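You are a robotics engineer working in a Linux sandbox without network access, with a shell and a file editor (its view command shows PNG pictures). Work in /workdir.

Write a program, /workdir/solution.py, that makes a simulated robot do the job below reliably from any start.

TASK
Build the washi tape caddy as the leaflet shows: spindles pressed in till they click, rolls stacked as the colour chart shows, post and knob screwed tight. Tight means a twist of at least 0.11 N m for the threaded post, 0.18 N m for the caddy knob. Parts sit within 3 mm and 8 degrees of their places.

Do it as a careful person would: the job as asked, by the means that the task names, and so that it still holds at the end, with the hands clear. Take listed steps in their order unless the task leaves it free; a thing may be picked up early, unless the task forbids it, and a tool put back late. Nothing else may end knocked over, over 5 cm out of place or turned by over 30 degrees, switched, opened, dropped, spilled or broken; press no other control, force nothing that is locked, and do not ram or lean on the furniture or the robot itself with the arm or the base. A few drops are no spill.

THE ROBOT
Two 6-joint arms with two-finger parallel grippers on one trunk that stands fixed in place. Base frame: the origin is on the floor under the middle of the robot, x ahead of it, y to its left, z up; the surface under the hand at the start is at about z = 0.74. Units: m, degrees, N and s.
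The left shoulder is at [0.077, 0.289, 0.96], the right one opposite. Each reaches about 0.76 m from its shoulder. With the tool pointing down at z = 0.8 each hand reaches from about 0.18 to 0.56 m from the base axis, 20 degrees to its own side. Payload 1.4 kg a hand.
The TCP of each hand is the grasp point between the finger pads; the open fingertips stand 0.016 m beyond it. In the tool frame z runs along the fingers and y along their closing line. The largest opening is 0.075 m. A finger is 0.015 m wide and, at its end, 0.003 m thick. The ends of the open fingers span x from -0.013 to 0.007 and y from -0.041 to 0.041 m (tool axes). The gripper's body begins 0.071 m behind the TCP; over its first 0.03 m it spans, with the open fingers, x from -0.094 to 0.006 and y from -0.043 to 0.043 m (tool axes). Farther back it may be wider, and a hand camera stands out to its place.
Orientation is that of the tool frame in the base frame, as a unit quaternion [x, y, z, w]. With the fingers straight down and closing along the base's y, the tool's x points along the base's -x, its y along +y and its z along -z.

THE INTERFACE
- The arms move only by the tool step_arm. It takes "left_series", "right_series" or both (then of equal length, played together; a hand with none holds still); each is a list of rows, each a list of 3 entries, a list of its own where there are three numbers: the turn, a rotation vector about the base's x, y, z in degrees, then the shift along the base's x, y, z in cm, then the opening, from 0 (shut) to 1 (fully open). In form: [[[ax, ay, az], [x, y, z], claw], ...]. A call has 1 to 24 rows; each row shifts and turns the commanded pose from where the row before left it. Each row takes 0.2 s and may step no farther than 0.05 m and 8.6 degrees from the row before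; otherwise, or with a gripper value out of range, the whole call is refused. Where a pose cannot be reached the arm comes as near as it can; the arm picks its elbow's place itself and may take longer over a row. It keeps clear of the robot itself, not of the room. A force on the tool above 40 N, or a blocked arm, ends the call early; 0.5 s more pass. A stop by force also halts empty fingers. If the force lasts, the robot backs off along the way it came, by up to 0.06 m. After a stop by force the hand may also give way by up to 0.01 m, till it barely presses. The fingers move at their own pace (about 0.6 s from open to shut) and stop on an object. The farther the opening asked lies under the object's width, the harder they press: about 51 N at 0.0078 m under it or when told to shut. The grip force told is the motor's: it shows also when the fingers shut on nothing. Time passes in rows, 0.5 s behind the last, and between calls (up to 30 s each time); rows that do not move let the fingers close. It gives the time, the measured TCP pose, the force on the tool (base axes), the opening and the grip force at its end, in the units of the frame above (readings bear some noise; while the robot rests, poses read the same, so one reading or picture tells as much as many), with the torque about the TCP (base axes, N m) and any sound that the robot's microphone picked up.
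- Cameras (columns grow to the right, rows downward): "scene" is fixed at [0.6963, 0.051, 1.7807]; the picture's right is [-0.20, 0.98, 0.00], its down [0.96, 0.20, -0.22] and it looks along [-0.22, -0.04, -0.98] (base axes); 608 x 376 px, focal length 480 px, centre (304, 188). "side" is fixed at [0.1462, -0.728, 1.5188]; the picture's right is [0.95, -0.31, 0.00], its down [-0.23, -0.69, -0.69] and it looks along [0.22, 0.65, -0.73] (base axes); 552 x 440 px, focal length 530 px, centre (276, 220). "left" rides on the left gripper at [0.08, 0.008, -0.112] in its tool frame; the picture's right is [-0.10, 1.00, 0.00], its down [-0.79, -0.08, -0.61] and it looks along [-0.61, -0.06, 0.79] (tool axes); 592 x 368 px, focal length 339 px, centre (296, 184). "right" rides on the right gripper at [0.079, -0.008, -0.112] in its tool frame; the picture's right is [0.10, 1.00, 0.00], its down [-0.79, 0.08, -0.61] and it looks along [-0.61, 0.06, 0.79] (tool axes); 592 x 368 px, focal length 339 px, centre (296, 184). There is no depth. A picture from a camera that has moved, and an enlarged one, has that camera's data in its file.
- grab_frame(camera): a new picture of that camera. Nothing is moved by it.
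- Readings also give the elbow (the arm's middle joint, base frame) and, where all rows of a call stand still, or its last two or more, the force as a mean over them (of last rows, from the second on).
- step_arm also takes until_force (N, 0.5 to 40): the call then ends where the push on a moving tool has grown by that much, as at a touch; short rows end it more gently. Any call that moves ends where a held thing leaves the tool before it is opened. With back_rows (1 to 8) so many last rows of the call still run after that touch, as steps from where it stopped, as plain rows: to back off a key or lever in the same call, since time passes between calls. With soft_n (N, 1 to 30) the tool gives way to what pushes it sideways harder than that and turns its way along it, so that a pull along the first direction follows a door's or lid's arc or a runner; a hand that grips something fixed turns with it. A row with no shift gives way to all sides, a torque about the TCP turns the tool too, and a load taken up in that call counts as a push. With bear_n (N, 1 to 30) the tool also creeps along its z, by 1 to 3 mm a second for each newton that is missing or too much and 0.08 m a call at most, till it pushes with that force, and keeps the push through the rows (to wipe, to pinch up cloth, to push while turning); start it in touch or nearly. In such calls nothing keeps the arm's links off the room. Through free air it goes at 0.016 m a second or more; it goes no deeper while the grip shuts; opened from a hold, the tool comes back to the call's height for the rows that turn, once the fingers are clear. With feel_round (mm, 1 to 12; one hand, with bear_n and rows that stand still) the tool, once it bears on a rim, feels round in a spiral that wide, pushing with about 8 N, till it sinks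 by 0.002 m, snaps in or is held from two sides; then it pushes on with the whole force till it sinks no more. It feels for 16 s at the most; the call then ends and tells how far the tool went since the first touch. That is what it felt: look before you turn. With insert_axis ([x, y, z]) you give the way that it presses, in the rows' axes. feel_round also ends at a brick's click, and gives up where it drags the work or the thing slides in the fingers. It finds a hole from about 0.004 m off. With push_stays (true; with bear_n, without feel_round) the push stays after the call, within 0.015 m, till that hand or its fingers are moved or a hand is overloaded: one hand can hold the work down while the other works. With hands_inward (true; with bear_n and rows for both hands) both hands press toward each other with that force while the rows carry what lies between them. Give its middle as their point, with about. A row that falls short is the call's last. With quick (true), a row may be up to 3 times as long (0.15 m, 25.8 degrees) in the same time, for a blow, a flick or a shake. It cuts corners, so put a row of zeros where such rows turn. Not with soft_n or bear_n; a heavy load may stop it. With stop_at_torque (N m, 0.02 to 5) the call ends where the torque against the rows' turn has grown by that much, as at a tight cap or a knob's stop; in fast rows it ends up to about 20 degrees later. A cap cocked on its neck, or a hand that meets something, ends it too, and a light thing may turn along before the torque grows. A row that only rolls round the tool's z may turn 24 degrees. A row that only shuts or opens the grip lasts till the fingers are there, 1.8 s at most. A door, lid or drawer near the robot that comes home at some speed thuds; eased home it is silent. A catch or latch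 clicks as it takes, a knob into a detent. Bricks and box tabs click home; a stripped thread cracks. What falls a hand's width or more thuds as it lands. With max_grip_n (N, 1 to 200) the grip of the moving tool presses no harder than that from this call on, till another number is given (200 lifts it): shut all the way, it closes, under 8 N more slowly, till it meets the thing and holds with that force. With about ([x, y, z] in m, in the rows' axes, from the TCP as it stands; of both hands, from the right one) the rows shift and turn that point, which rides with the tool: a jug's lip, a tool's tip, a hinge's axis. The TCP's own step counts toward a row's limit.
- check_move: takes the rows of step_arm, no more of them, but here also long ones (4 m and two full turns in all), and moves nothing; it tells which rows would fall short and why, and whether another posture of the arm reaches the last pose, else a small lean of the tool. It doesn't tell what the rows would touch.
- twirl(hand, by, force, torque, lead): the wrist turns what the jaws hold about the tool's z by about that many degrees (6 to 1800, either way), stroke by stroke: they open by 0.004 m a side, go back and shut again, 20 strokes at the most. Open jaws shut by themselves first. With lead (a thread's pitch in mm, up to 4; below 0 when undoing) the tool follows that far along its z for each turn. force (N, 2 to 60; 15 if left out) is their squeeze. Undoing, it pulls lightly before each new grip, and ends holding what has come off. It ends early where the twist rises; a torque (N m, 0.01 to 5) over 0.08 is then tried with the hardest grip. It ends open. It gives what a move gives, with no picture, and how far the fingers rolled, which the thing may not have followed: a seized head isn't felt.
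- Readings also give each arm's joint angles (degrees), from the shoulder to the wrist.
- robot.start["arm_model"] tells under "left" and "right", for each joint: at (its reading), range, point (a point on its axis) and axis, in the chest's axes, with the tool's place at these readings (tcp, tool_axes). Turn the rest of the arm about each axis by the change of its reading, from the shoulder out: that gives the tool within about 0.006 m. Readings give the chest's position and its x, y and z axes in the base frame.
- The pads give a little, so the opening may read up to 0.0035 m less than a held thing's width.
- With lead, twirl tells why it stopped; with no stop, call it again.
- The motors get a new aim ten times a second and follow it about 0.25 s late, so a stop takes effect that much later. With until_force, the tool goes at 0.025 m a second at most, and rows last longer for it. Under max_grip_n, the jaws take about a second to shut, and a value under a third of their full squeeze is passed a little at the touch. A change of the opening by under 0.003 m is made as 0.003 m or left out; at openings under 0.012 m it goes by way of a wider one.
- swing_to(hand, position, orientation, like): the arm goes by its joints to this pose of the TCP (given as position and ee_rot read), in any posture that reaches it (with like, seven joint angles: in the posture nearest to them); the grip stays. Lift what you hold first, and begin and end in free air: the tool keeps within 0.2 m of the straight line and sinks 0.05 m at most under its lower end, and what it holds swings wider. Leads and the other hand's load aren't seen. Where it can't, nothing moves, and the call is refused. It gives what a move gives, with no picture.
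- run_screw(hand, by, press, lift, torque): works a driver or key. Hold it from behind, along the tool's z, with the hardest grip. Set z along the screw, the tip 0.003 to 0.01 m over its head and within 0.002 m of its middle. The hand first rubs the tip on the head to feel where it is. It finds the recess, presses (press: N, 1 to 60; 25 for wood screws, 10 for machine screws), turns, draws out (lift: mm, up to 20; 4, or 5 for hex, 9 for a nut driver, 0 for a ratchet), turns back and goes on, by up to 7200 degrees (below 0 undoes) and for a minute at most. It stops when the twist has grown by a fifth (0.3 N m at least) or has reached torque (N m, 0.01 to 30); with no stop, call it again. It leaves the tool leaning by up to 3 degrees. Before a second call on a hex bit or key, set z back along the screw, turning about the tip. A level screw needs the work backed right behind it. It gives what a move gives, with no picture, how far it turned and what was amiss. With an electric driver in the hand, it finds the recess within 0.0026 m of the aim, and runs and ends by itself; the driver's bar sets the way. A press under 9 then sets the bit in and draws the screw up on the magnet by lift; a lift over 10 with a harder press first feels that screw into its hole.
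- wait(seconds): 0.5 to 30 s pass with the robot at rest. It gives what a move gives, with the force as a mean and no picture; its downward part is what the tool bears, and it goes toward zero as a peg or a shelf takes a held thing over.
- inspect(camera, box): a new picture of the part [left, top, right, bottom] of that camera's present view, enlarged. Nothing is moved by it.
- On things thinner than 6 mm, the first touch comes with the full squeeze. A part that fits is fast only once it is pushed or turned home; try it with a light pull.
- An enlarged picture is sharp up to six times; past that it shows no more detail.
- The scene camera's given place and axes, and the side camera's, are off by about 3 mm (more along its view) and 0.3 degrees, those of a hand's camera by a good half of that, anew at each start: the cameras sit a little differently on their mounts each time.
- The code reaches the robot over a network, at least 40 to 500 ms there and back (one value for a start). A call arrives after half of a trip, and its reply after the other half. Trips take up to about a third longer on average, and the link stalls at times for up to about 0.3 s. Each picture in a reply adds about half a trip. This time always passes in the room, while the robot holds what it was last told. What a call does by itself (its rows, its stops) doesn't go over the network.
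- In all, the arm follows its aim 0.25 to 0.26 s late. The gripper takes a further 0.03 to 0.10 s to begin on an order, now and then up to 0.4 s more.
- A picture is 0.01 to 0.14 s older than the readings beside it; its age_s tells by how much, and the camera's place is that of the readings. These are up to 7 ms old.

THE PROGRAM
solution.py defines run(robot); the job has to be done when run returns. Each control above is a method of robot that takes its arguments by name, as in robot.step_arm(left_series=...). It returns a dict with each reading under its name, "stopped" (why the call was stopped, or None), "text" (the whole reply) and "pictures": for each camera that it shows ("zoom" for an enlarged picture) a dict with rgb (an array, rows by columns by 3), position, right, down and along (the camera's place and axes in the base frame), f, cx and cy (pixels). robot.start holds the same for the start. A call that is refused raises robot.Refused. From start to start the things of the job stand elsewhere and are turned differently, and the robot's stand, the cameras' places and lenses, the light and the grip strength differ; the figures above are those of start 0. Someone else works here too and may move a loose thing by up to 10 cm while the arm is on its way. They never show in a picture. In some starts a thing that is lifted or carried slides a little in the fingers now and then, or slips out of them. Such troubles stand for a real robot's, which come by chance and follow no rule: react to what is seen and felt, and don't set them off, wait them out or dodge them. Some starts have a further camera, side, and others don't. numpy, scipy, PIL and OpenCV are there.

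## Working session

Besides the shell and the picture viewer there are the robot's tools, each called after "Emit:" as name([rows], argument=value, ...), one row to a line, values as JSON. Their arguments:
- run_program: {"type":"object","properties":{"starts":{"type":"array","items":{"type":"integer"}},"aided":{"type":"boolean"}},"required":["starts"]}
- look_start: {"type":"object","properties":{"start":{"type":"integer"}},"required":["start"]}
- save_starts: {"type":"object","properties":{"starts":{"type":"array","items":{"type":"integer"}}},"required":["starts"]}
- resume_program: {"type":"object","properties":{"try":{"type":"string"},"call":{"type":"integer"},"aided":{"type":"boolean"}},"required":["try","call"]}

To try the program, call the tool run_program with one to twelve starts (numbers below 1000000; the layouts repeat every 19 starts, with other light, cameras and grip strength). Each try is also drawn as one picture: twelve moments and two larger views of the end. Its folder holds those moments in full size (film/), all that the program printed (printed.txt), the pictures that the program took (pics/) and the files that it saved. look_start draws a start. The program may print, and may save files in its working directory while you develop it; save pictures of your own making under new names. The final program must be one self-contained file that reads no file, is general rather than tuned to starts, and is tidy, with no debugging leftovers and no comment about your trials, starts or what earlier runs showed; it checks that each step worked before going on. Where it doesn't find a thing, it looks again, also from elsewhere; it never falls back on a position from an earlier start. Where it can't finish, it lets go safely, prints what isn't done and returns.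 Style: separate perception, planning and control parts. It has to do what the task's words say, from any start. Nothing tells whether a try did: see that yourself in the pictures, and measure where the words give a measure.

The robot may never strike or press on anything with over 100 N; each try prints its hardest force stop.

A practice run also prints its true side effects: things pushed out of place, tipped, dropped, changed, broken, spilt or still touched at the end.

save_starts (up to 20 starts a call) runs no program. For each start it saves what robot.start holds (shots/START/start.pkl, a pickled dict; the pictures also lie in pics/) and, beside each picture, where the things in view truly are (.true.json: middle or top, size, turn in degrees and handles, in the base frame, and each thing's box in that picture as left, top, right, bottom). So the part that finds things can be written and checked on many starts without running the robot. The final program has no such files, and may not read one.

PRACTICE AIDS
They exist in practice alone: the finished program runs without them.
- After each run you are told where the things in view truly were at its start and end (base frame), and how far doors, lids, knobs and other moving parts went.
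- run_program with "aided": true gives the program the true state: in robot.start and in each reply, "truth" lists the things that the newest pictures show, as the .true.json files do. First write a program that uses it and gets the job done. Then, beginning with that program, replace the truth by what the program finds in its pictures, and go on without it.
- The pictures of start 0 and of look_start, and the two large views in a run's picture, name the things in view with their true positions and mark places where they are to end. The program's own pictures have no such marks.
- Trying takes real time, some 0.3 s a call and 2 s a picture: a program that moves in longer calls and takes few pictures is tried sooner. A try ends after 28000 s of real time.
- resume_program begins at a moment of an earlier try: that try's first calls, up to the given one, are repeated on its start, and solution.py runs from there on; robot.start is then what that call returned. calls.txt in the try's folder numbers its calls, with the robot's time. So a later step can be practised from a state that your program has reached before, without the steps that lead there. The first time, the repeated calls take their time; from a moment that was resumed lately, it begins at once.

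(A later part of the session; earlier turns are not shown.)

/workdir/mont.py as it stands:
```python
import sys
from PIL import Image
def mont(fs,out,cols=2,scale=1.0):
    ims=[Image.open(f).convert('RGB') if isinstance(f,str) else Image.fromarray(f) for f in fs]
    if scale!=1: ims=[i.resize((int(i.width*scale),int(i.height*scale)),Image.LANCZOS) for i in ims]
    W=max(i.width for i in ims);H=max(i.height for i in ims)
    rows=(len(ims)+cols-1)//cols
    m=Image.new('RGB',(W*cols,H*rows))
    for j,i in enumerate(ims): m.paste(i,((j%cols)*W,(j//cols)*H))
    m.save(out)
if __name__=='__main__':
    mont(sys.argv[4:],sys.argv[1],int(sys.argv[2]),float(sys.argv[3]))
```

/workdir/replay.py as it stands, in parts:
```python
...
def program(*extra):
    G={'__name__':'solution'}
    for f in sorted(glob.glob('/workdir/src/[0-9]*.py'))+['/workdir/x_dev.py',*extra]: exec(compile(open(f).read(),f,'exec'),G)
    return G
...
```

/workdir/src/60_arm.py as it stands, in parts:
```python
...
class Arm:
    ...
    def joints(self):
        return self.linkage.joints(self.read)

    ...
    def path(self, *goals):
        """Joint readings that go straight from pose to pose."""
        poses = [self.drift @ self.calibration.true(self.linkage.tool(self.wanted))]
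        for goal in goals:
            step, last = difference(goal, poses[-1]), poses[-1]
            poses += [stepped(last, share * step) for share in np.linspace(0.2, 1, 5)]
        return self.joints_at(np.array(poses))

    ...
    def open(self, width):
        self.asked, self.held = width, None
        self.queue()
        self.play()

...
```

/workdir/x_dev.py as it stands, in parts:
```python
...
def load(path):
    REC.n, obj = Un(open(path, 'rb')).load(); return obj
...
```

```bash
cd /workdir && for i in 3 4; do echo == $i; grep -v "anchor" runs/013_start$i/notes.txt | awk -v i=$i '{n=$1; gsub(/[][]/,"",n); if (i==4 || n+0>105 || $2!="follow") print}' | sed 's/ sd=\[[^]]*\]//; s/  */ /g' | cut -c1-170; done
```

```text
== 3
[14] parts 22 {'back': ['black', 'brown', 'grey', 'white'], 'left': ['red', 'orange', 'yellow', 'pink'], 'right': ['purple', 'blue', 'teal', 'green']}
[30] calibration 7 [ 0.31 0.74 0.1 -1.63 -1.23 2.3 ] 22
[46] calibration 7 [-0.59 0.77 0.28 2.99 0.84 0.51] 22
[46] CKPT 0 cpu 30.19
[46] STEP post 102.3
[50] pick post right 0.3115 sup=0.89/168 d=[ 0.07 0.47 -0. 2.14 -0.67 -0.76]
[54] shut 0.0186 44.8 [ 0.05 0.03 0.28 0.38 -0.17 1.02]
[56] place 0.00205 lean 30
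[59] held sup=0.54/249 d=[-0.05 0.1 0. -1.17 -0.64 1.16]
[59] align [ -0.05 -0.19 -0.02 5.28 -0.35 -16.23]
[62] held sup=0.50/248 d=[ 0.07 -0.14 -0. -0.26 -0.07 0. ]
[65] held sup=0.47/247 d=[ 0.08 0.05 -0. -0.01 -0.07 -0.01]
[65] peck 0 before [-0.07 -0.1 -0.08 -0.5 0.05 -1.67] after [-0.12 -0.05 -0.1 1.16 -1.14 -0.68] aside [0. 0.] [1.3, 1.4, 7.2]
[68] held sup=0.46/250 d=[-0.62 0.8 -0. 0.48 0.51 -0.41]
[68] peck 1 before [ 0.12 0.05 0.1 -1.16 1.14 4.18] after [-0.67 0.8 0.04 -0.17 -0.16 -5.14] aside [-0. 0.] [1.0, -0.1, 0.9]
[68] stroke 156
[70] seated sup=0.50/200 d=[ 0.01 -0.09 -0. 0.27 0.02 -0.59] [0.33 0.03 4.16]
[72] turned -151 [ 0.26 0.48 0.82 -1.47 0.12 -1.81] 0.0188 0.0188 [-0.6, -1.1, 6.1] [-0.3, 0.34, 0.07]
[75] seated sup=0.48/200 d=[ 0.1 -0.11 -0. 0.14 -0. -0.97] [0.22 0.07 3.78]
[77] turned -151.1 [ 0.02 0.47 0.79 -1.09 -0.03 -2.11] 0.0188 0.0188 [-5.2, -3.9, 8.9] [0.02, 0.13, 0.1]
[80] seated sup=0.52/200 d=[ 0.04 0.08 -0. 0.23 0.04 -1.38] [0.17 0.07 3.37]
[82] turned -151.7 [ 0.35 0.8 0.54 -1.27 0.54 -4.66] 0.0188 0.0188 [-5.8, -5.8, 5.3] [0.03, -0.02, 0.08]
[85] seated sup=0.48/200 d=[ 0.03 -0.13 -0. 0.07 -0.04 -1.76] [ 0.16 -0.02 2.99]
[87] turned -150.8 [ 0.45 0.45 1.12 -1.33 0.01 -3.48] 0.0188 0.0188 [1.3, 0.4, 5.9] [-0.35, 0.27, 0.03]
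[90] seated sup=0.50/200 d=[ 0.1 -0.2 -0. -0.09 -0.08 -2.2 ] [ 0.05 -0.01 2.55]
[92] turned -150.8 [ 0.06 0.11 1.09 -0.65 -0.17 -4.92] 0.0188 0.0188 [8.3, 5.4, 5.7] [-0.22, 0.48, 0.09]
[95] seated sup=0.48/200 d=[ 0.11 -0.35 0. 0.04 -0.04 -2.66] [0.29 0.04 2.09]
[97] turned -151.5 [ 0.38 0.56 0.6 -0.41 0.18 -3.11] 0.0188 0.0188 [5.5, 3.4, 8.0] [-0.14, 0.1, 0.1]
[100] seated sup=0.50/200 d=[ 0.09 -0.19 -0. -0.02 -0.07 -3.02] [ 0.12 -0.01 1.73]
[102] turned -151.4 [ 0.12 0.57 0.67 -0.69 -1.03 -4.18] 0.0188 0.0188 [-5.2, -5.7, 5.1] [0.01, 0.0, 0.09]
[105] seated sup=0.52/200 d=[ 0.05 -0.28 -0. -0.12 -0.13 -3.46] [ 0.08 -0.1 1.29]
[107] turned -151.2 [ 0.37 0.5 1.1 -1.69 -1. -5.54] 0.0188 0.0188 [-6.0, -5.1, 3.7] [-0.21, 0.16, 0.08]
[110] follow sup=0.72/216 d=[ 0.01 0.01 -2.41 -1.14 -1.34 -0.04]
[110] seated sup=0.50/200 d=[ 0.03 -0.15 0. -0.16 -0.12 -3.85] [-0.05 -0.1 0.9 ]
[112] turned -151.2 [-0.01 0.4 0.91 -0.81 -0.65 -4.2 ] 0.0188 0.0188 [-5.5, -4.3, 5.2] [-0.05, -0.11, 0.1]
[115] follow sup=0.71/216 d=[ 0.01 0. -0.2 0.02 -0.15 -0.04]
[115] seated sup=0.52/200 d=[ 0.08 -0.23 -0. 0.01 -0.07 -4.3 ] [ 0.17 -0.01 0.45]
 [117] stopped in row 12 (right hand): the torque grew by the amount asked; the commanded pose is now the measured one ['stopped in row 12 (right hand): the torque grew b
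[117] turned -78.41 [ 0.2 0.06 1.84 -0.91 -1.74 -2.32] 0.0188 0.0188 [-1.9, -0.9, 1.8] [0.03, 0.05, -0.07]
[119] follow sup=0.71/215 d=[ 0.01 0.01 1.87 -0.48 -0.83 -0.04]
[119] seated sup=0.57/200 d=[-0.04 -0. 0. 0.31 -0.01 -4.56] [ 0.31 -0.04 0.19]
 [121] stopped in row 3 (right hand): the torque grew by the amount asked; the commanded pose is now the measured one ['stopped in row 3 (right hand): the torque grew by 
[121] turned -0.8681 [-0.33 -0.29 -0.89 -1.21 -2.09 -4.95] 0.0188 0.0188 [-9.7, -3.0, 0.3] [0.09, -0.06, -0.04]
[123] follow sup=0.73/219 d=[ 0. 0. -1.99 -1.8 -3.42 0.01]
[123] seated sup=0.55/200 d=[ 0.1 -0.34 -0. 0.07 -0.05 -4.37] [0.31 0.01 0.38]
[125] follow sup=0.74/220 d=[0. 0. 0.07 0.02 0.03 0. ]
[126] seated sup=0.61/394 d=[-0.04 0.02 -0. 0.1 0.05 -4.36] [0.09 0.02 0.39]
[126] CKPT 1 cpu 41.37
[126] STEP back spindle 285.8
[130] pick spindle left 1.803 sup=0.76/180 d=[-0.11 0.01 0.11 0.37 1.87 -0.37]
[133] shut 0.0215 43.9 [ 0.09 0.05 0.56 0.27 0.55 -0.31]
[135] place 0.1182 lean 65
[138] follow sup=0.80/420 d=[-0. 0. 0.14 -0.28 -2.17 -0.03]
[139] held sup=0.86/167 d=[-1.19 -0.63 0.01 0.38 -1.64 -0.08]
[139] align [ 1.08 0.3 0.02 1.85 1.09 -15.36]
[141] follow sup=0.80/410 d=[-0. 0. -0.06 0.12 0.23 -0.03]
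[142] held sup=0.79/197 d=[ 1.35 0.21 -0.02 -0.08 -0.18 0.06]
[144] follow sup=0.75/399 d=[-0.01 0. -0.13 -0.08 -0.3 -0.03]
[145] held sup=0.80/193 d=[-0.42 -0.06 -0. -0.11 0.6 -0.13]
[145] peck 0 before [-0.69 -0.52 -0.35 -0.57 -0.31 0.18] after [-1.19 -0.73 -0.64 1.37 -1.9 -1.03] aside [0. 0.] [2.5, -1.9, 3.0]
[147] follow sup=0.77/402 d=[-0.01 -0. 0.02 -0.09 0.11 -0.03]
[148] held sup=0.79/188 d=[ 0.58 0.24 -0.01 0.1 -0.29 0.05]
[148] peck 1 before [ 1.19 0.73 0.64 -1.37 1.9 4.53] after [ 0.28 -0.14 -0.6 0.69 1.34 -4.7 ] aside [-0. 0.] [-2.0, 1.9, 1.2]
[149] press 10 [ 0.12 0.11 0.15 -0.64 1.17 -4.3 ] [-0.9, 1.6, 11.7] [0.08, -0.01, -0.01]
[150] press 15 [ 0.08 0.94 0.38 -1.03 2.18 -7.05] [-1.7, 1.6, 15.9] [0.07, 0.0, 0.02]
 [151] None ['heard: snap']
[151] press 20 [ 0.25 1.01 0.45 -3.04 3.26 -10.74] [-0.2, -0.2, 18.4] [-0.13, 0.12, -0.13]
[152] eased [-0.58 -0.24 -0.39 0.61 0.24 0.22] [1.9, -0.9, -1.3]
[155] follow sup=0.78/382 d=[-0. 0. 0.34 -0.14 0.09 -0.04]
[156] seated sup=0.36/160 d=[ 0.03 -0.02 -0. 0.02 -0.03 -5.06] [ 0.03 -0.01 -0.06]
[156] MISHAP the back spindle is not seen to be home
[156] STEP back spindle 329
[162] follow sup=0.72/411 d=[ 0. -0. 1.05 1.15 3.82 -0. ]
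[168] seated sup=0.78/164 d=[ 0.1 -0.01 -0. 0.06 -0.13 -4.83] [ 0.06 -0.07 0.17]
[168] CKPT 2 cpu 48.66
[168] STEP left spindle 359.6
[170] pick spindle right 1.51 sup=0.90/162 d=[ 0.01 -0.22 -0.31 1.35 -8.18 1.35]
[172] pick spindle right 1.116 sup=0.91/163 d=[ 0.01 -0.23 -0.14 1.74 -2.18 1.36]
[175] shut 0.0217 44.4 [-0.1 0.01 -0.11 1.03 0.28 -0.62]
[177] follow sup=0.73/263 d=[ 0. -0. -0.25 -0.08 0.09 0.01]
[177] place 0.07504 lean 45
[180] follow sup=0.67/312 d=[-0. -0. 0.5 -0.23 -0.24 0.01]
[181] held sup=0.52/235 d=[-11.92 -12.7 0.02 4.08 -3.87 -0.03]
[181] place 0.09181 lean 27.59
[183] follow sup=0.69/363 d=[ 0. -0. -0.23 0.05 0.21 0. ]
[184] held sup=0.46/207 d=[11.56 12.81 -0.06 -3.27 3.15 3.22]
[184] place 0.06487 lean 44.85
[186] follow sup=0.68/302 d=[-0. -0. -0.02 0.01 -0.1 0.01]
[187] held sup=0.54/192 d=[ 0.09 0.02 -0. 0.09 -0.07 -0.06]
[187] align [ -0.1 -0.38 0.26 -3.23 2.14 -14.42]
[189] follow sup=0.69/271 d=[-0. -0.01 0.56 -0.14 0.06 0.01]
[190] held sup=0.35/151 d=[-11.66 -12.38 0.07 3.34 -3.14 2.45]
[190] MISHAP the spindle is not seen in the hand
[190] STEP left spindle 387.8
[191] set down spindle [ 0.43 -0.03 0.76] 1.037
[202] follow sup=0.79/530 d=[ 0. -0. -0.49 0.42 -0. -0. ]
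[219] pick spindle right 1.34 sup=0.87/163 d=[-0.32 -0.56 -0.44 1.1 -1.62 0.66]
[222] shut 0.0215 44.4 [-0.14 -0.2 0. -0.25 0.41 -0.28]
[224] place 0.06643 lean 45
[227] follow sup=0.69/332 d=[-0. -0. 0.3 -0.38 0.09 0. ]
[228] held sup=0.52/241 d=[-11.76 -12.8 0.04 6.6 -6.43 -12.12]
[228] place 0.1229 lean 27.62
[230] follow sup=0.75/364 d=[ 0. -0. -0.04 0.14 -0.16 0. ]
[231] held sup=0.30/248 d=[ 0.3 0.13 0. -0.36 0.65 15.59]
[231] MISHAP the spindle is not seen in the hand
[231] STEP left spindle 457.2
[232] MISHAP the spindle can't be laid down
[232] STEP left spindle 459.8
[233] MISHAP the spindle can't be laid down
[233] STEP left spindle 461.8
== 4
[14] parts 22 {'back': ['black', 'brown', 'grey', 'white'], 'left': ['red', 'orange', 'yellow', 'pink'], 'right': ['purple', 'blue', 'teal', 'green']}
[31] calibration 7 [-0.05 0.66 -0.85 -1.22 0.72 1.32] 22
[48] calibration 7 [ 0.58 0.34 -0.7 5.24 -1.58 -1.92] 22
[48] CKPT 0 cpu 31.48
[48] STEP post 117
[53] pick post right 0.3048 sup=0.83/185 d=[-0.28 0.49 -0. 6.24 0.56 -1.37]
[56] shut 0.0187 43 [ 0.16 0.14 -0.13 0.69 -0.41 -0.58]
[58] place 0.003176 lean 30
[60] follow sup=0.76/235 d=[ 0.01 0.01 0.85 0.13 -0.23 -0.03]
[61] held sup=0.54/251 d=[-0.04 0.47 0. -0.04 0.06 0.04]
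[61] align [ -0.22 -0.6 0.15 5.33 6.31 -17.15]
[63] follow sup=0.73/233 d=[ 0.01 0.01 0.19 -0.02 0.11 -0.03]
[64] held sup=0.49/250 d=[ 0.18 -0.01 -0. -0.07 0.06 -0.11]
[66] follow sup=0.77/221 d=[ 0. -0.01 -0.37 0.2 -0.11 -0. ]
[67] held sup=0.46/251 d=[-0.6 0.63 -0. -0.15 0.17 -0.11]
[67] peck 0 before [-0.18 -0.1 0.13 -0.94 -1.03 -0.58] after [-0.59 1.05 -0.21 -0.48 -0.04 -5.92] aside [0. 0.] [-0.9, -0.9, 3.0]
[67] stroke 152
[69] follow sup=0.78/221 d=[ 0.01 0.01 0.11 -0.27 0.55 -0.03]
[69] seated sup=0.49/199 d=[ 0.11 -0.21 -0. 0.21 -0. -0.64] [0.36 0.07 4.11]
[71] turned -147.9 [-0.1 -0.36 0.08 2.61 -1.4 -1.19] 0.0187 0.0187 [-4.6, -5.4, 7.7] [-0.04, 0.08, 0.08]
[73] follow sup=0.76/223 d=[ 0.01 0.01 0.41 -0.6 2.8 -0.03]
[73] seated sup=0.53/199 d=[ 0.05 -0.06 -0. 0.29 0.08 -1.1 ] [0.33 0.12 3.65]
[75] turned -147.9 [-0.33 -0.33 0.04 2.22 -0.93 -1.08] 0.0187 0.0187 [-6.3, -6.8, 8.8] [0.08, -0.32, 0.04]
[77] follow sup=0.74/221 d=[ 0.01 0.01 0. -0.45 0.73 -0.04]
[77] seated sup=0.52/199 d=[ 0.01 0.02 0. 0.31 0.08 -1.56] [0.3 0.08 3.19]
[79] turned -147.9 [-0. -1.3 -0.03 6.42 -0.54 3.02] 0.0187 0.0187 [-2.8, -5.5, 13.5] [0.0, 0.15, 0.11]
[81] follow sup=0.74/220 d=[ 0.01 0.01 -3.05 0.82 0.57 -0.04]
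[81] seated sup=0.56/199 d=[ 0.07 -0.18 0. -0.25 -0.18 -2.03] [-0.12 -0.13 2.72]
[83] turned -147.7 [ 0.83 -2.61 -0.1 10.31 4.05 9.41] 0.0187 0.0187 [-1.3, -1.9, 19.5] [-0.19, 0.3, 0.13]
[85] follow sup=0.79/223 d=[-0.01 -0. 1.44 3.1 3.3 0.02]
[85] seated sup=0.54/199 d=[ 0.11 -0.2 0. -0.23 -0.15 -2.16] [-0.09 -0.07 2.59]
[87] turned -148 [ 1.37 -2.95 -0.21 11.21 6.77 9.66] 0.0187 0.0187 [-2.6, -2.2, 20.0] [-0.09, 0.17, 0.1]
[89] follow sup=0.18/233 d=[ 0. 0. -32.3 11.6 6.07 -0. ]
[90] MISHAP the fingers did not close on the post
[90] STEP post 217
[97] follow sup=0.70/236 d=[ -0. 0. -18.56 21.98 7.03 -0.01]
[103] seated sup=0.68/352 d=[ 0.03 -0.01 -0. 0.2 -0.02 -2.29] [0.21 0. 2.46]
[105] pick post left 0.3033 sup=0.71/192 d=[ 0.39 0.42 0. 4.9 -2.69 -0.85]
[108] shut 0.0187 42.7 [ 0.28 -0.15 0.4 -0.37 -0.02 -1.01]
[108] stroke 148
[110] follow sup=0.91/217 d=[ 0.01 0. -0.02 -0.89 0.88 0.02]
[110] seated sup=0.68/117 d=[-0.22 -0.27 0. 0.09 -0.11 -2.27] [ 0.28 -0.27 2.48]
[112] turned -145 [ 1.03 0.58 -0.38 -2.39 3.07 -2.92] 0.0187 0.0187 [-7.1, 0.9, 6.5] [-0.01, -0.52, 0.05]
[114] follow sup=0.91/218 d=[ 0.01 0. -1.75 0.06 2.2 0.02]
[114] seated sup=0.69/117 d=[-0.18 -0.33 0. 0.06 -0.09 -2.65] [ 0.3 -0.22 2.1 ]
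[116] turned -144.6 [ 0.78 0.32 -0.47 -2.01 2.57 -2.78] 0.019 0.0187 [-9.8, 2.7, 5.7] [-0.08, -0.51, 0.0]
[118] follow sup=0.92/216 d=[ 0.01 0. -0.7 0.52 0.39 0. ]
[118] seated sup=0.65/118 d=[-0.2 -0.25 0. 0.02 -0.07 -3.03] [ 0.2 -0.21 1.72]
[120] turned -145.1 [ 0.1 0.18 -0.59 -2.37 0.99 -1.24] 0.0187 0.0187 [-9.9, 0.7, 7.1] [0.07, -0.54, 0.07]
[122] follow sup=0.93/216 d=[ 0.01 0. -0.37 0.98 -0.27 0. ]
[122] seated sup=0.66/113 d=[-0.13 -0.19 0. 0.13 -0.09 -3.47] [ 0.27 -0.18 1.28]
[124] turned -145 [ 0.53 0.4 -0.57 -2.82 1.09 -0.77] 0.019 0.0187 [-2.6, 0.0, 9.9] [0.08, -0.6, 0.07]
[126] follow sup=0.92/216 d=[ 0.01 0. -0.18 1.06 -0.37 0.01]
[126] seated sup=0.64/116 d=[-0.19 -0.21 0. 0.01 -0.05 -3.75] [ 0.16 -0.18 1. ]
[128] turned -145.4 [ 0.36 0.21 -0.69 -3.05 1.76 -1.33] 0.0187 0.0187 [2.0, -2.2, 9.9] [0.02, -0.66, 0.06]
[130] follow sup=0.92/217 d=[ 0.01 0. -1.56 0.99 1.5 0.01]
[130] seated sup=0.70/117 d=[-0.19 -0.2 0. 0.13 -0.08 -4.14] [ 0.27 -0.22 0.61]
 [132] stopped in row 13 (left hand): the torque grew by the amount asked; the commanded pose is now the measured one ['stopped in row 13 (left hand): the torque grew by 
[132] turned -89.26 [-0.25 0.01 -0.91 0.03 -0.19 -1.03] 0.019 0.0187 [3.9, -0.8, 3.4] [0.03, -0.04, -0.15]
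[134] follow sup=0.93/213 d=[ 0.01 0.01 -0.19 0.88 -1.07 0. ]
[134] seated sup=0.68/113 d=[-0.17 -0.27 0. 0.09 -0.07 -4.46] [ 0.28 -0.2 0.29]
 [136] stopped in row 3 (left hand): the torque grew by the amount asked; the commanded pose is now the measured one ['stopped in row 3 (left hand): the torque grew by th
[136] turned -1.03 [-0.29 0.38 -0.09 -1.47 3.63 -2. ] 0.0187 0.0187 [-8.2, 4.4, -0.6] [-0.01, -0.16, -0.04]
[138] follow sup=0.91/217 d=[ 0.01 -0. 1.46 1.11 -2.2 0.01]
[138] seated sup=0.67/111 d=[-0.14 -0.4 0. -0.05 -0.02 -4.48] [ 0.23 -0.12 0.27]
[139] LADDER 0 0.0187 [-2.2, 2.1, 17.6] [-0.45, -0.8, -0.01]
[140] rolled 4 [-0.13 -0.47 -2.49 0.07 0.24 -0.12] None [-0.9, -0.7, 19.3] [-0.23, -0.65, 0.33] None
[141] rolled 8 [ 0.04 -0.34 -5.99 0.7 0.95 -0.37] None [-0.5, -0.5, 19.0] [-0.31, -0.79, 0.39] None
[142] rolled 12 [ -0.25 -0.11 -10.64 0.4 0.55 -1.01] None [-5.1, 3.8, 16.8] [-0.38, -0.76, 0.25] None
[143] rolled 16 [ -0.47 -0.41 -15.15 0.48 0.44 -1.3 ] None [-0.1, -1.3, 17.3] [-0.3, -0.53, 0.34] None
[144] rolled 20 [ -0.64 -0.53 -18.74 0.42 0.35 -1.57] None [-0.5, 0.2, 17.0] [-0.26, -0.44, 0.38] None
[145] rolled 24 [ -0.61 -0.57 -22.27 0.53 0.46 -1.95] None [0.7, -1.4, 18.3] [-0.18, -0.31, 0.46] None
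[146] rolled 28 [ -0.74 -0.71 -26.75 0.68 0.69 -2.21] None [2.8, -2.5, 16.7] [-0.09, -0.17, 0.44] None
[147] rolled 32 [ -0.82 -0.34 -30.81 1.31 1.64 -2.64] None [0.6, -1.1, 15.7] [-0.2, -0.33, 0.34] None
[148] rolled 36 [ -0.88 -0.4 -34.76 1.03 1.75 -2.76] None [-1.3, 1.1, 14.6] [-0.1, -0.2, 0.34] None
[149] rolled 40 [ -1.02 -0.77 -38.88 1.37 2.59 -2.83] None [2.8, -2.7, 14.3] [0.11, -0.07, 0.38] None
[150] rolled 44 [ -1.05 -0.63 -42.32 1.48 3.11 -3.5 ] None [1.6, -2.3, 14.1] [0.0, -0.17, 0.52] None
[151] rolled 48 [ -0.78 -0.65 -46.52 1.49 2.82 -3.73] None [1.8, -1.8, 13.9] [-0.14, -0.21, 0.38] None
[152] rolled 52 [ -0.94 -0.49 -50.83 1.82 3.56 -3.91] None [-1.3, 0.4, 12.7] [-0.11, -0.2, 0.31] None
[153] rolled 56 [ -0.9 -0.56 -54.65 2.12 3.98 -3.97] None [-1.4, -0.5, 11.6] [-0.02, -0.18, 0.35] None
[154] rolled 60 [ -0.83 -0.49 -58.33 2.32 4.4 -4.37] None [-4.6, 1.4, 10.8] [-0.1, -0.28, 0.46] None
[156] follow sup=0.91/219 d=[ 0. 0. -3.14 -2.07 1.71 0. ]
[156] seated sup=0.65/121 d=[-0.22 -0.1 0. 0.07 -0.1 -4.36] [ 0.14 -0.25 0.39]
[157] LADDER 1 0.0187 [-4.9, 4.0, 16.4] [-0.58, -0.89, -0.07]
[158] rolled 4 [-0.39 -0.7 -2.58 0.4 0.33 -0.27] None [0.4, -0.3, 16.5] [-0.17, -0.66, 0.39] None
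[159] rolled 8 [-0.34 -0.95 -6.53 0.47 0.11 -0.57] None [-3.5, 1.6, 15.0] [-0.17, -0.53, 0.43] None
[160] rolled 12 [ -0.71 -0.92 -10.6 0.55 1.22 -0.7 ] None [-1.9, 0.4, 15.2] [-0.06, -0.37, 0.4] None
[161] rolled 16 [ -0.74 -0.9 -14.9 0.8 1.64 -0.94] None [2.2, -1.6, 15.0] [-0.06, -0.33, 0.35] None
[162] rolled 20 [ -0.88 -0.71 -19.07 0.93 1.47 -1.22] None [1.3, -1.5, 15.0] [-0.11, -0.35, 0.33] None
[163] rolled 24 [ -0.91 -0.8 -22.71 0.75 1.78 -1.5 ] None [2.3, -2.4, 13.9] [-0.01, -0.2, 0.43] None
[164] rolled 28 [ -0.93 -0.77 -26.56 0.77 2.21 -1.6 ] None [1.8, -2.0, 13.6] [-0.06, -0.32, 0.42] None
[165] rolled 32 [ -0.94 -0.87 -30.64 0.8 2.33 -1.89] None [2.7, -2.2, 13.2] [-0.04, -0.22, 0.39] None
[166] rolled 36 [ -0.95 -0.77 -35.4 1.14 3.07 -1.99] None [3.1, -2.3, 12.5] [-0.01, -0.18, 0.31] None
[167] rolled 40 [ -0.91 -0.82 -38.84 0.95 3.49 -2.33] None [-1.7, 0.7, 11.6] [-0.04, -0.26, 0.41] None
[168] rolled 44 [ -1.06 -0.85 -42.56 0.97 3.41 -2.97] None [2.9, -2.7, 13.5] [0.01, -0.08, 0.43] None
[169] rolled 48 [ -0.91 -1.19 -46.36 1.08 3.83 -3.18] None [2.6, -2.8, 12.4] [-0.03, -0.18, 0.43] None
[170] rolled 52 [ -1. -0.85 -50.74 1.4 4.27 -3.18] None [3.2, -2.5, 10.4] [-0.1, -0.16, 0.36] None
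[171] rolled 56 [ -1.08 -0.59 -55.04 1.82 5.11 -3.38] None [1.6, -1.8, 11.6] [-0.06, -0.23, 0.35] None
[172] rolled 60 [ -0.94 -0.86 -58.49 1.4 4.8 -3.23] None [5.1, -3.5, 8.8] [-0.13, -0.31, 0.35] None
[174] follow sup=0.90/217 d=[ 0. 0. -2.52 -2.22 1.15 -0.01]
[174] seated sup=0.68/119 d=[-0.21 -0.18 0. 0.03 -0.09 -4.43] [ 0.16 -0.23 0.32]
[175] LADDER 2 0.0187 [-0.1, -0.1, 20.2] [-0.36, -0.42, -0.04]
[176] rolled 4 [-0.18 -0.61 -2.53 0.36 0.86 -0.09] None [0.3, -0.8, 19.2] [-0.14, -0.5, 0.25] None
[177] rolled 8 [-0.32 -0.76 -5.87 0.4 0.75 -0.13] None [-0.7, -1.2, 18.4] [-0.09, -0.49, 0.43] None
[178] rolled 12 [ -0.47 -0.89 -10.03 0.36 0.75 -0.45] None [2.1, -2.3, 18.1] [0.02, -0.23, 0.46] None
[179] rolled 16 [ -0.43 -0.73 -14.3 0.5 1.18 -0.81] None [1.8, -2.5, 17.0] [-0.05, -0.33, 0.43] None
[180] rolled 20 [ -0.66 -0.69 -18.77 0.55 1. -1.06] None [1.7, -0.9, 16.1] [0.05, -0.23, 0.3] None
[181] rolled 24 [ -0.66 -0.38 -22.6 0.36 0.63 -1.39] None [2.1, -1.7, 18.6] [-0.15, -0.33, 0.36] None
[182] rolled 28 [ -0.67 -0.89 -26.14 0.29 0.93 -1.93] None [-0.9, 0.8, 15.8] [0.03, -0.19, 0.47] None
[183] rolled 32 [ -0.64 -0.99 -30.33 -0.08 0.85 -2.23] None [2.7, -1.9, 16.5] [-0.01, -0.15, 0.41] None
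[184] rolled 36 [ -0.76 -0.94 -34.65 0.65 1.8 -2.53] None [2.6, -1.6, 14.4] [-0.01, -0.15, 0.38] None
[185] rolled 40 [ -0.59 -0.95 -38.53 0.56 1.92 -2.76] None [2.2, -2.3, 13.5] [-0.03, -0.12, 0.29] None
[186] rolled 44 [ -0.65 -0.95 -42.11 0.86 2.55 -2.7 ] None [2.5, -2.3, 13.2] [0.03, -0.16, 0.38] None
[187] rolled 48 [ -0.77 -1.14 -46.08 0.99 3.49 -3.03] None [2.7, -2.6, 13.1] [0.14, -0.1, 0.45] None
[188] rolled 52 [ -0.75 -0.92 -49.74 0.89 3.51 -3.23] None [2.8, -3.5, 11.4] [-0.01, -0.16, 0.41] None
[189] rolled 56 [ -0.53 -0.93 -54.22 0.71 3.22 -3.39] None [0.1, -0.8, 10.2] [-0.06, -0.14, 0.37] None
[190] rolled 60 [ -0.59 -0.55 -58.27 0.72 3.64 -3.63] None [-0.2, -0.2, 11.1] [-0.1, -0.21, 0.34] None
[192] follow sup=0.92/207 d=[ 0. 0. -1.87 -1.1 1.04 -0.01]
[192] seated sup=0.72/116 d=[-0.16 -0.27 0. 0.01 -0.06 -4.49] [ 0.2 -0.17 0.26]
```

```bash
cd /workdir && cat > tmp/calls.py <<'EOF'
import sys; sys.path.insert(0,'/workdir')
from replay import *
from scipy.spatial.transform import Rotation as Ro
np.set_printoptions(precision=1,suppress=True,linewidth=200)
G=program(); log=pickle.load(open(sys.argv[1]+'/record.pkl','rb')); a,b=int(sys.argv[2]),int(sys.argv[3])
rd=lambda r,h: G['frame'](r[h+'_position'],Ro.from_quat(r[h+'_ee_rot']).as_matrix())
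cmd={h:rd(log[0][2],h) for h in G['HANDS']}
for k,(name,arg,r) in enumerate(log):
    if name!='step_arm': continue
    for h in G['HANDS']:
        rows=arg.get(h+'_series')
        if not rows: continue
        for t,d,c in rows: cmd[h]=G['stepped'](cmd[h],np.r_[np.radians(t),np.array(d)/100])
        if r['stopped']: cmd[h]=rd(r,h)
        L=G['Linkage']([.06,.3 if h=='left' else -.3,.96])
        if a<=k<=b: print(k,h[0],len(rows),'pos',np.array(r[h+'_position'])*1000,'q',np.degrees(L.joints(rd(r,h))),'cmd-q',np.degrees(L.joints(cmd[h])-L.joints(rd(r,h))),'cmd-p',(cmd[h][:3,3]-rd(r,h)[:3,3])*1000,'F',r[h+'_wrist_force'],'w',r[h+'_grip_width'],(r['stopped'] or '')[:30],[l for l in r['text'].split('\n') if 'reach' in l or 'short' in l])
EOF
python tmp/calls.py runs/013_start4 66 91; python tmp/calls.py runs/013_start0 60 92;  python tmp/calls.py runs/013_start7 66 97
```

```text
68 r 14 pos [490.8  36.9 830.8] q [ 32.8   63.47  42.94  62.08  31.27 -75.23] cmd-q [ 0.14  0.98 -1.93  1.2  -0.04 -0.03] cmd-p [ 0.19  1.58 -0.03] F [-6.5, -4.3, 0.1] w 0.0317  []
70 r 5 pos [489.4  37.8 829.1] q [ 33.04  64.17  41.84  62.95  30.99 -75.12] cmd-q [-0.03  1.   -0.34  1.29 -1.99  0.05] cmd-p [-1.72 -8.31 -9.7 ] F [-1.0, -0.7, 8.7] w 0.0187  []
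71 r 20 pos [484.8  49.5 827.8] q [ 43.57  64.78  40.47  63.94 -27.95  80.06] cmd-q [ 0.24  1.3  -0.84  1.96  2.09  0.16] cmd-p [-11.06   1.11 -10.2 ] F [-4.6, -5.4, 7.7] w 0.0187  []
72 r 24 pos [490.1  38.1 829.4] q [ 32.99  64.12  41.92  62.75  31.13 -75.3 ] cmd-q [ 0.02  0.34 -0.95  0.51  0.1   0.12] cmd-p [0.61 0.96 1.38] F [-10.6, -5.5, 0.2] w 0.0317  []
74 r 5 pos [488.9  40.  829.9] q [ 33.32  64.55  40.9   63.41  30.77 -74.73] cmd-q [-0.02  1.04 -0.2   1.07 -1.79 -0.01] cmd-p [ -1.85  -7.66 -10.51] F [6.7, 3.1, 10.6] w 0.0187  []
75 r 20 pos [483.8  52.9 827.8] q [ 43.94  66.18  37.7   65.72 -28.13  80.53] cmd-q [ 0.13  0.8   0.16  1.19  2.25 -0.  ] cmd-p [-10.65   0.58 -10.25] F [-6.3, -6.8, 8.8] w 0.0187  []
76 r 24 pos [489.5  41.3 829.7] q [ 33.33  64.06  42.03  62.2   31.01 -74.73] cmd-q [-0.03  0.82 -1.85  1.28  0.19 -0.11] cmd-p [0.57 0.63 1.12] F [-8.7, -5.1, -0.8] w 0.0317  []
78 r 5 pos [489.5  41.5 829. ] q [ 33.42  65.13  39.97  63.66  30.77 -74.54] cmd-q [-0.02  0.44  0.76  0.75 -1.8  -0.08] cmd-p [-2.92 -8.41 -9.6 ] F [-6.6, -2.8, 5.7] w 0.0187  []
79 r 20 pos [487.6  53.9 832.2] q [ 43.88  66.    37.28  65.39 -28.59  80.48] cmd-q [0.28 1.13 0.3  1.71 2.7  0.14] cmd-p [-14.9    0.34 -14.66] F [-2.8, -5.5, 13.5] w 0.0187  []
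80 r 24 pos [490.9  42.4 831.3] q [ 33.34  64.61  40.62  62.88  31.03 -74.51] cmd-q [ 0.06  0.26 -0.42  0.53  0.15 -0.23] cmd-p [-1.3   0.29 -0.46] F [-10.3, -3.9, -1.4] w 0.0317  []
82 r 5 pos [491.   41.1 829.9] q [ 33.26  64.97  40.16  63.32  30.9  -74.44] cmd-q [ 0.14  1.1  -0.38  1.55 -1.93 -0.19] cmd-p [ -3.58  -7.45 -10.53] F [6.9, 4.9, 9.0] w 0.0187  []
83 r 20 pos [492.4  59.  839.1] q [ 44.02  66.62  34.8   65.82 -28.95  80.67] cmd-q [ 0.12  1.06  1.71  1.78  3.06 -0.07] cmd-p [-18.86  -4.2  -21.59] F [-1.3, -1.9, 19.5] w 0.0187  []
84 r 24 pos [491.2  42.3 829.7] q [ 33.26  64.16  41.93  61.8   31.22 -74.87] cmd-q [ 0.14  1.2  -2.68  2.08 -0.03  0.13] cmd-p [-0.77  0.95  1.13] F [-10.2, -6.1, -0.2] w 0.0317  []
86 r 5 pos [493.3  42.4 826.1] q [ 33.33  67.28  36.38  65.25  30.61 -74.66] cmd-q [ 0.17  1.18 -1.27  1.85 -1.65  0.15] cmd-p [-2.71 -5.45 -6.86] F [6.7, 4.4, 7.9] w 0.0187  []
87 r 20 pos [496.6  65.1 839.6] q [ 44.14  70.21  27.68  68.88 -28.83  80.94] cmd-q [ 0.02  0.43  3.01  1.61  2.94 -0.31] cmd-p [-19.85  -6.99 -22.22] F [-2.6, -2.2, 20.0] w 0.0187  []
88 r 24 pos [505.2  54.2 858.2] q [ 32.94  64.26  36.49  62.57  33.11 -74.59] cmd-q [ 0.56  3.48 -1.91  3.53 -1.94 -0.03] cmd-p [-11.67  -7.69 -27.38] F [-4.7, -8.6, 26.9] w 0.0317  []
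90 r 5 pos [506.5  52.9 846.8] q [ 33.02  66.04  35.24  62.82  32.18 -74.28] cmd-q [ 0.48  2.42 -0.14  4.28 -3.22 -0.22] cmd-p [-15.91 -15.95 -27.56] F [-3.6, -7.1, 27.2] w 0.013  []
91 r 3 pos [502.4  52.9 853.5] q [ 33.11  64.95  35.89  63.5   32.65 -74.13] cmd-q [ 0.39  2.78 -1.31  2.61 -1.48 -0.49] cmd-p [ -8.87  -6.39 -22.68] F [1.4, -6.0, 24.1] w 0.0278  []
62 r 13 pos [546.9 -72.5 823.6] q [ 18.79  62.12  47.66  60.58  34.49 -77.59] cmd-q [ 0.13  0.78 -1.55  0.79 -0.04 -0.35] cmd-p [1.61 1.68 0.15] F [-6.4, -1.6, 0.2] w 0.0317  []
64 r 5 pos [546.1 -72.6 821.9] q [ 18.88  62.9   46.39  61.68  34.23 -77.45] cmd-q [ 0.13  0.72  0.18  0.47 -2.39 -0.3 ] cmd-p [-2.08 -6.68 -9.71] F [-5.9, -1.6, 8.1] w 0.0189  []
65 r 19 pos [533.4 -65.4 821.4] q [ 32.56  65.35  41.43  66.19 -33.43  69.44] cmd-q [ 0.05  0.82 -0.11  0.34  2.58  0.91] cmd-p [-5.96  5.63 -9.2 ] F [-5.4, -5.5, 6.8] w 0.0186  []
66 r 23 pos [547.2 -70.2 824.9] q [ 19.08  62.16  47.25  60.63  34.25 -77.22] cmd-q [-0.07  0.76 -1.19  0.71  0.19 -0.61] cmd-p [ 1.18  0.2  -1.15] F [-5.8, -1.4, 0.5] w 0.0317  []
68 r 5 pos [547.  -69.7 822.6] q [ 19.25  63.61  44.79  62.42  33.85 -76.97] cmd-q [ 0.01  0.79  0.27  0.32 -2.05 -0.47] cmd-p [ -1.74  -6.74 -10.46] F [4.1, 1.1, 10.9] w 0.0186  []
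69 r 19 pos [535.4 -65.6 821.4] q [ 32.63  66.36  39.6   67.17 -34.12  69.71] cmd-q [ 0.17  1.17 -0.95  0.79  3.25  0.87] cmd-p [-6.7   8.68 -9.22] F [-2.9, -5.6, 7.8] w 0.0186  []
70 r 23 pos [549.7 -67.1 824.1] q [ 19.26  63.43  45.04  61.4   34.36 -76.97] cmd-q [-0.    0.28 -0.5   0.5   0.03 -0.56] cmd-p [-0.09 -0.04 -0.33] F [8.5, 2.9, -0.7] w 0.0317  []
72 r 5 pos [547.9 -67.1 820.4] q [ 19.46  63.97  44.64  61.83  33.91 -76.64] cmd-q [ 0.08  1.   -0.68  1.26 -2.16 -0.47] cmd-p [-2.01 -6.49 -8.3 ] F [-9.9, -2.8, 6.6] w 0.0186  []
73 r 19 pos [535.7 -62.2 819.4] q [ 32.81  69.11  34.53  70.45 -33.84  70.76] cmd-q [ 0.21 -0.34  1.69 -1.14  2.93  0.09] cmd-p [-6.35  8.14 -7.22] F [3.6, -1.0, 10.9] w 0.0186  []
74 r 23 pos [548.9 -63.9 825.1] q [ 19.61  63.73  44.21  61.92  34.36 -76.79] cmd-q [-0.07  0.54 -0.77  0.33 -0.02 -0.41] cmd-p [ 1.34 -0.37 -1.31] F [-8.2, -1.5, -0.5] w 0.0317  []
76 r 5 pos [548.4 -64.4 822.9] q [ 19.69  63.7   44.68  61.46  33.94 -76.14] cmd-q [ 0.    1.68 -1.49  1.91 -2.21 -0.79] cmd-p [ -2.02  -7.51 -10.83] F [5.3, 1.5, 9.4] w 0.0189  []
77 r 19 pos [538.1 -61.8 822.7] q [ 32.89  69.35  33.45  70.8  -34.42  70.63] cmd-q [ 0.26  0.27  1.07 -0.58  3.51  0.37] cmd-p [ -8.24   9.43 -10.53] F [8.1, 1.5, 8.2] w 0.0186  []
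78 r 23 pos [552.1 -62.9 823.8] q [ 19.62  65.13  41.76  62.89  34.26 -76.76] cmd-q [ 0.07 -0.46  0.9  -0.37  0.05 -0.25] cmd-p [-1.38  0.32  0.01] F [-11.4, -2.2, 0.4] w 0.0317  []
80 r 5 pos [550.  -64.1 822. ] q [ 19.66  65.28  41.76  63.33  33.98 -76.41] cmd-q [ 0.    0.52  0.62  0.46 -2.24 -0.55] cmd-p [-2.68 -7.76 -9.94] F [4.7, 0.8, 9.6] w 0.0186  []
81 r 19 pos [536.7 -60.6 819.2] q [ 32.85  70.56  31.65  71.97 -33.65  70.57] cmd-q [ 0.25 -0.46  1.92 -1.32  2.73  0.37] cmd-p [-5.91  8.27 -7.05] F [-6.8, -9.1, 3.7] w 0.0186  []
82 r 23 pos [551.3 -62.9 822.8] q [ 19.69  64.67  42.88  62.11  34.12 -76.58] cmd-q [-0.03  0.42 -1.03  0.82  0.2  -0.47] cmd-p [0.35 0.36 1.01] F [9.9, 3.1, -0.5] w 0.0317  []
84 r 5 pos [550.  -61.1 822.3] q [ 19.98  66.42  39.39  64.8   33.88 -76.34] cmd-q [ 0.07 -0.03  1.82 -0.69 -2.21 -0.16] cmd-p [ -2.4   -6.89 -10.29] F [-8.4, -2.9, 5.7] w 0.0186  []
85 r 19 pos [533.5 -54.2 818.8] q [ 33.27  71.8   29.01  73.78 -32.56  71.05] cmd-q [ 0.16  0.18  0.81 -1.05  1.61  0.28] cmd-p [-2.4   5.75 -6.64] F [6.9, 6.0, 3.4] w 0.0189  []
86 r 23 pos [552.7 -59.  825.1] q [ 20.    66.36  39.05  64.36  34.18 -76.21] cmd-q [ 0.05 -0.67  1.64 -1.12  0.06 -0.37] cmd-p [-0.76  0.37 -1.27] F [-4.3, -0.9, 0.9] w 0.0317  []
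88 r 5 pos [550.9 -54.2 822.2] q [ 20.69  67.02  38.29  64.42  33.62 -75.13] cmd-q [-0.1   0.72  0.31  0.65 -2.04 -0.75] cmd-p [ -2.09  -8.16 -10.27] F [3.3, -0.4, 8.8] w 0.0189  []
89 r 19 pos [529.7 -52.5 808.6] q [ 33.6   78.19  18.39  80.12 -32.39  71.32] cmd-q [ 0.27 -1.09  1.13 -1.93  1.39  0.54] cmd-p [2.61 9.67 3.56] F [5.1, 1.6, 0.5] w 0.0189  []
90 r 23 pos [553.6 -52.9 826.7] q [ 20.71  66.86  37.69  64.42  33.66 -75.3 ] cmd-q [-0.12  0.16  0.39 -0.26  0.48 -0.65] cmd-p [-0.46 -0.07 -2.83] F [2.0, 0.5, 1.8] w 0.0317  []
92 r 8 pos [ 558.8 -101.   864.1] q [ 15.61  63.29  35.97  72.61  34.23 -81.24] cmd-q [ 0.02 -0.11  0.63 -0.37  0.42 -0.1 ] cmd-p [-1.03  1.15 -1.51] F [0.3, 1.4, 0.2] w 0.0317  []
66 l 13 pos [539.6  73.7 818.7] q [-35.44  67.48  41.89  67.08  47.8  -81.67] cmd-q [ 0.07 -0.79  1.56 -1.5  -0.23  0.07] cmd-p [ 0.73 -0.4  -0.3 ] F [-8.0, 8.9, 0.5] w 0.0318  []
68 l 5 pos [536.4  73.5 815. ] q [-35.44  67.39  42.59  67.1   47.02 -82.05] cmd-q [ 0.05 -0.06  1.39 -1.31 -3.62  0.33] cmd-p [ -5.89  -6.65 -11.07] F [3.0, -3.1, 8.3] w 0.019  []
69 l 20 pos [543.7  86.7 820.7] q [-12.75  66.15  45.24  65.46 -50.95  84.47] cmd-q [ 0.25  0.7  -0.16 -0.59  3.97 -0.16] cmd-p [  4.41  11.38 -11.97] F [-10.3, -0.4, 6.8] w 0.0188  []
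70 l 24 pos [540.2  72.8 819.2] q [-35.43  67.24  42.18  66.6   47.59 -81.42] cmd-q [ 0.04 -0.58  1.33 -1.01 -0.01 -0.21] cmd-p [-0.05  0.41 -0.8 ] F [-7.6, 7.2, 1.2] w 0.0318  []
71 l 1 pos [540.3  72.7 819.7] q [-35.43  67.28  41.98  66.76  47.59 -81.42] cmd-q [ 0.04 -0.62  1.53 -1.17 -0.01 -0.21] cmd-p [-0.15  0.51 -1.3 ] F [-4.1, 3.6, 0.1] w 0.0318  []
73 l 5 pos [534.3  72.1 816. ] q [-35.77  67.62  41.99  68.19  47.28 -83.01] cmd-q [ 0.01  0.15  1.11 -1.55 -3.87  0.71] cmd-p [ -5.4   -8.25 -12.02] F [-7.0, 4.8, 8.8] w 0.0188  []
74 l 20 pos [543.8  84.  821.3] q [-13.18  65.31  46.58  63.97 -50.4   83.93] cmd-q [ 0.31  0.92 -0.27 -0.1   3.45 -0.18] cmd-p [  2.58  11.11 -12.57] F [-11.1, 0.0, 6.9] w 0.0188  []
75 l 24 pos [538.9  69.5 818.9] q [-35.73  67.72  41.21  67.44  47.36 -82.23] cmd-q [-0.03 -0.62  1.42 -0.98  0.24  0.03] cmd-p [-0.41  0.71 -0.48] F [-7.2, 8.0, 0.9] w 0.0318  []
76 l 1 pos [539.   69.3 819.1] q [-35.75  67.81  40.98  67.59  47.36 -82.25] cmd-q [-0.02 -0.71  1.65 -1.13  0.24  0.04] cmd-p [-0.51  0.91 -0.68] F [-3.8, 4.5, 0.9] w 0.0318  []
78 l 5 pos [536.9  69.7 816.6] q [-35.81  68.63  39.86  68.92  47.24 -82.71] cmd-q [-0.    0.39  0.8  -1.03 -3.82  0.35] cmd-p [ -6.12  -7.71 -12.7 ] F [-5.9, 4.4, 6.4] w 0.0188  []
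79 l 20 pos [546.9  82.3 821.5] q [-13.29  66.3   44.58  64.62 -50.36  83.65] cmd-q [ 0.28  0.75  0.13 -0.12  3.42 -0.13] cmd-p [  1.32  11.   -12.87] F [-2.2, -0.5, 6.1] w 0.0188  []
80 l 24 pos [541.   67.3 820.1] q [-35.86  68.99  38.5   68.87  47.59 -82.39] cmd-q [ 0.05 -0.66  1.7  -1.16  0.01  0.12] cmd-p [-0.67  1.07 -1.69] F [-9.1, 9.4, 0.4] w 0.0318  []
81 l 1 pos [541.4  66.7 820.7] q [-35.89  68.97  38.42  68.8   47.63 -82.35] cmd-q [ 0.09 -0.64  1.77 -1.08 -0.03  0.08] cmd-p [-1.07  1.67 -2.29] F [-3.4, 4.1, 0.0] w 0.0318  []
83 l 5 pos [538.8  67.2 816.9] q [-35.89  70.5   36.06  71.11  47.18 -83.07] cmd-q [ 0.02  0.74  0.22 -0.99 -3.76  0.62] cmd-p [ -4.96  -8.08 -13.13] F [2.6, -3.9, 9.5] w 0.0188  []
84 l 20 pos [549.8  80.1 821.6] q [-13.42  68.35  40.56  66.91 -50.5   83.95] cmd-q [ 0.18  0.15  1.34 -1.29  3.58 -0.77] cmd-p [  1.42  10.42 -13.12] F [-8.5, 0.7, 8.6] w 0.0188  []
85 l 24 pos [543.9  64.2 820.2] q [-35.86  71.27  33.85  71.18  47.29 -82.16] cmd-q [-0.   -0.72  1.96 -1.22  0.32 -0.2 ] cmd-p [-0.55  1.34 -1.81] F [-6.6, 7.0, 1.2] w 0.0318  []
86 l 1 pos [544.1  64.1 820.6] q [-35.87  70.87  34.58  70.58  47.34 -81.94] cmd-q [ 0.01 -0.32  1.23 -0.62  0.27 -0.42] cmd-p [-0.75  1.44 -2.21] F [-3.5, 4.1, 0.3] w 0.0318  []
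88 l 5 pos [542.4  63.2 816.8] q [-35.97  73.13  30.78  73.4   47.02 -82.68] cmd-q [ 0.09  0.7   0.34 -0.7  -3.6   0.21] cmd-p [ -5.33  -6.51 -13.14] F [4.1, -3.9, 8.8] w 0.0188  []
89 l 20 pos [553.9  77.3 821.4] q [-13.65  69.79  37.71  67.56 -50.33  83.1 ] cmd-q [ 0.24  0.35  0.94 -0.52  3.42 -0.18] cmd-p [  0.47  10.89 -13.06] F [-11.2, 1.9, 6.7] w 0.0188  []
90 l 24 pos [546.6  61.5 819.8] q [-35.93  74.36  27.75  74.4   47.3  -82.61] cmd-q [ 0.05 -1.22  2.9  -1.87  0.3   0.23] cmd-p [-0.09  1.65 -1.43] F [-5.7, 6.9, 0.8] w 0.0318  []
91 l 1 pos [546.6  61.5 820. ] q [-35.93  74.37  27.7   74.45  47.3  -82.61] cmd-q [ 0.05 -1.23  2.95 -1.92  0.3   0.23] cmd-p [-0.09  1.65 -1.63] F [-3.3, 3.2, 1.1] w 0.0318  []
93 l 5 pos [544.8  61.7 817.2] q [-35.98  79.24  18.4   80.45  47.16 -83.3 ] cmd-q [ 0.07 -0.14  2.12 -2.36 -3.73  0.77] cmd-p [ -3.89  -8.23 -13.64] F [-3.2, 1.5, 7.7] w 0.0188  []
94 l 20 pos [556.5  73.9 822.2] q [-13.89  71.19  34.86  68.52 -50.49  82.35] cmd-q [ 0.26  1.17 -0.56  0.43  3.59  0.23] cmd-p [  1.48  11.32 -14.02] F [-9.2, 0.5, 7.8] w 0.0188  []
95 l 24 pos [549.9  58.9 820.1] q [-36.01  78.72  18.98  78.55  47.53 -82.22] cmd-q [ 0.1  -0.35  1.13 -0.66  0.07 -0.21] cmd-p [ 0.29  1.15 -1.74] F [-3.5, 2.6, 2.0] w 0.0318  []
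96 l 1 pos [550.1  58.8 820.1] q [-35.95  78.89  18.55  78.73  47.33 -82.2 ] cmd-q [ 0.04 -0.52  1.55 -0.84  0.28 -0.23] cmd-p [ 0.09  1.25 -1.74] F [1.3, -0.1, 1.6] w 0.0318  []
```

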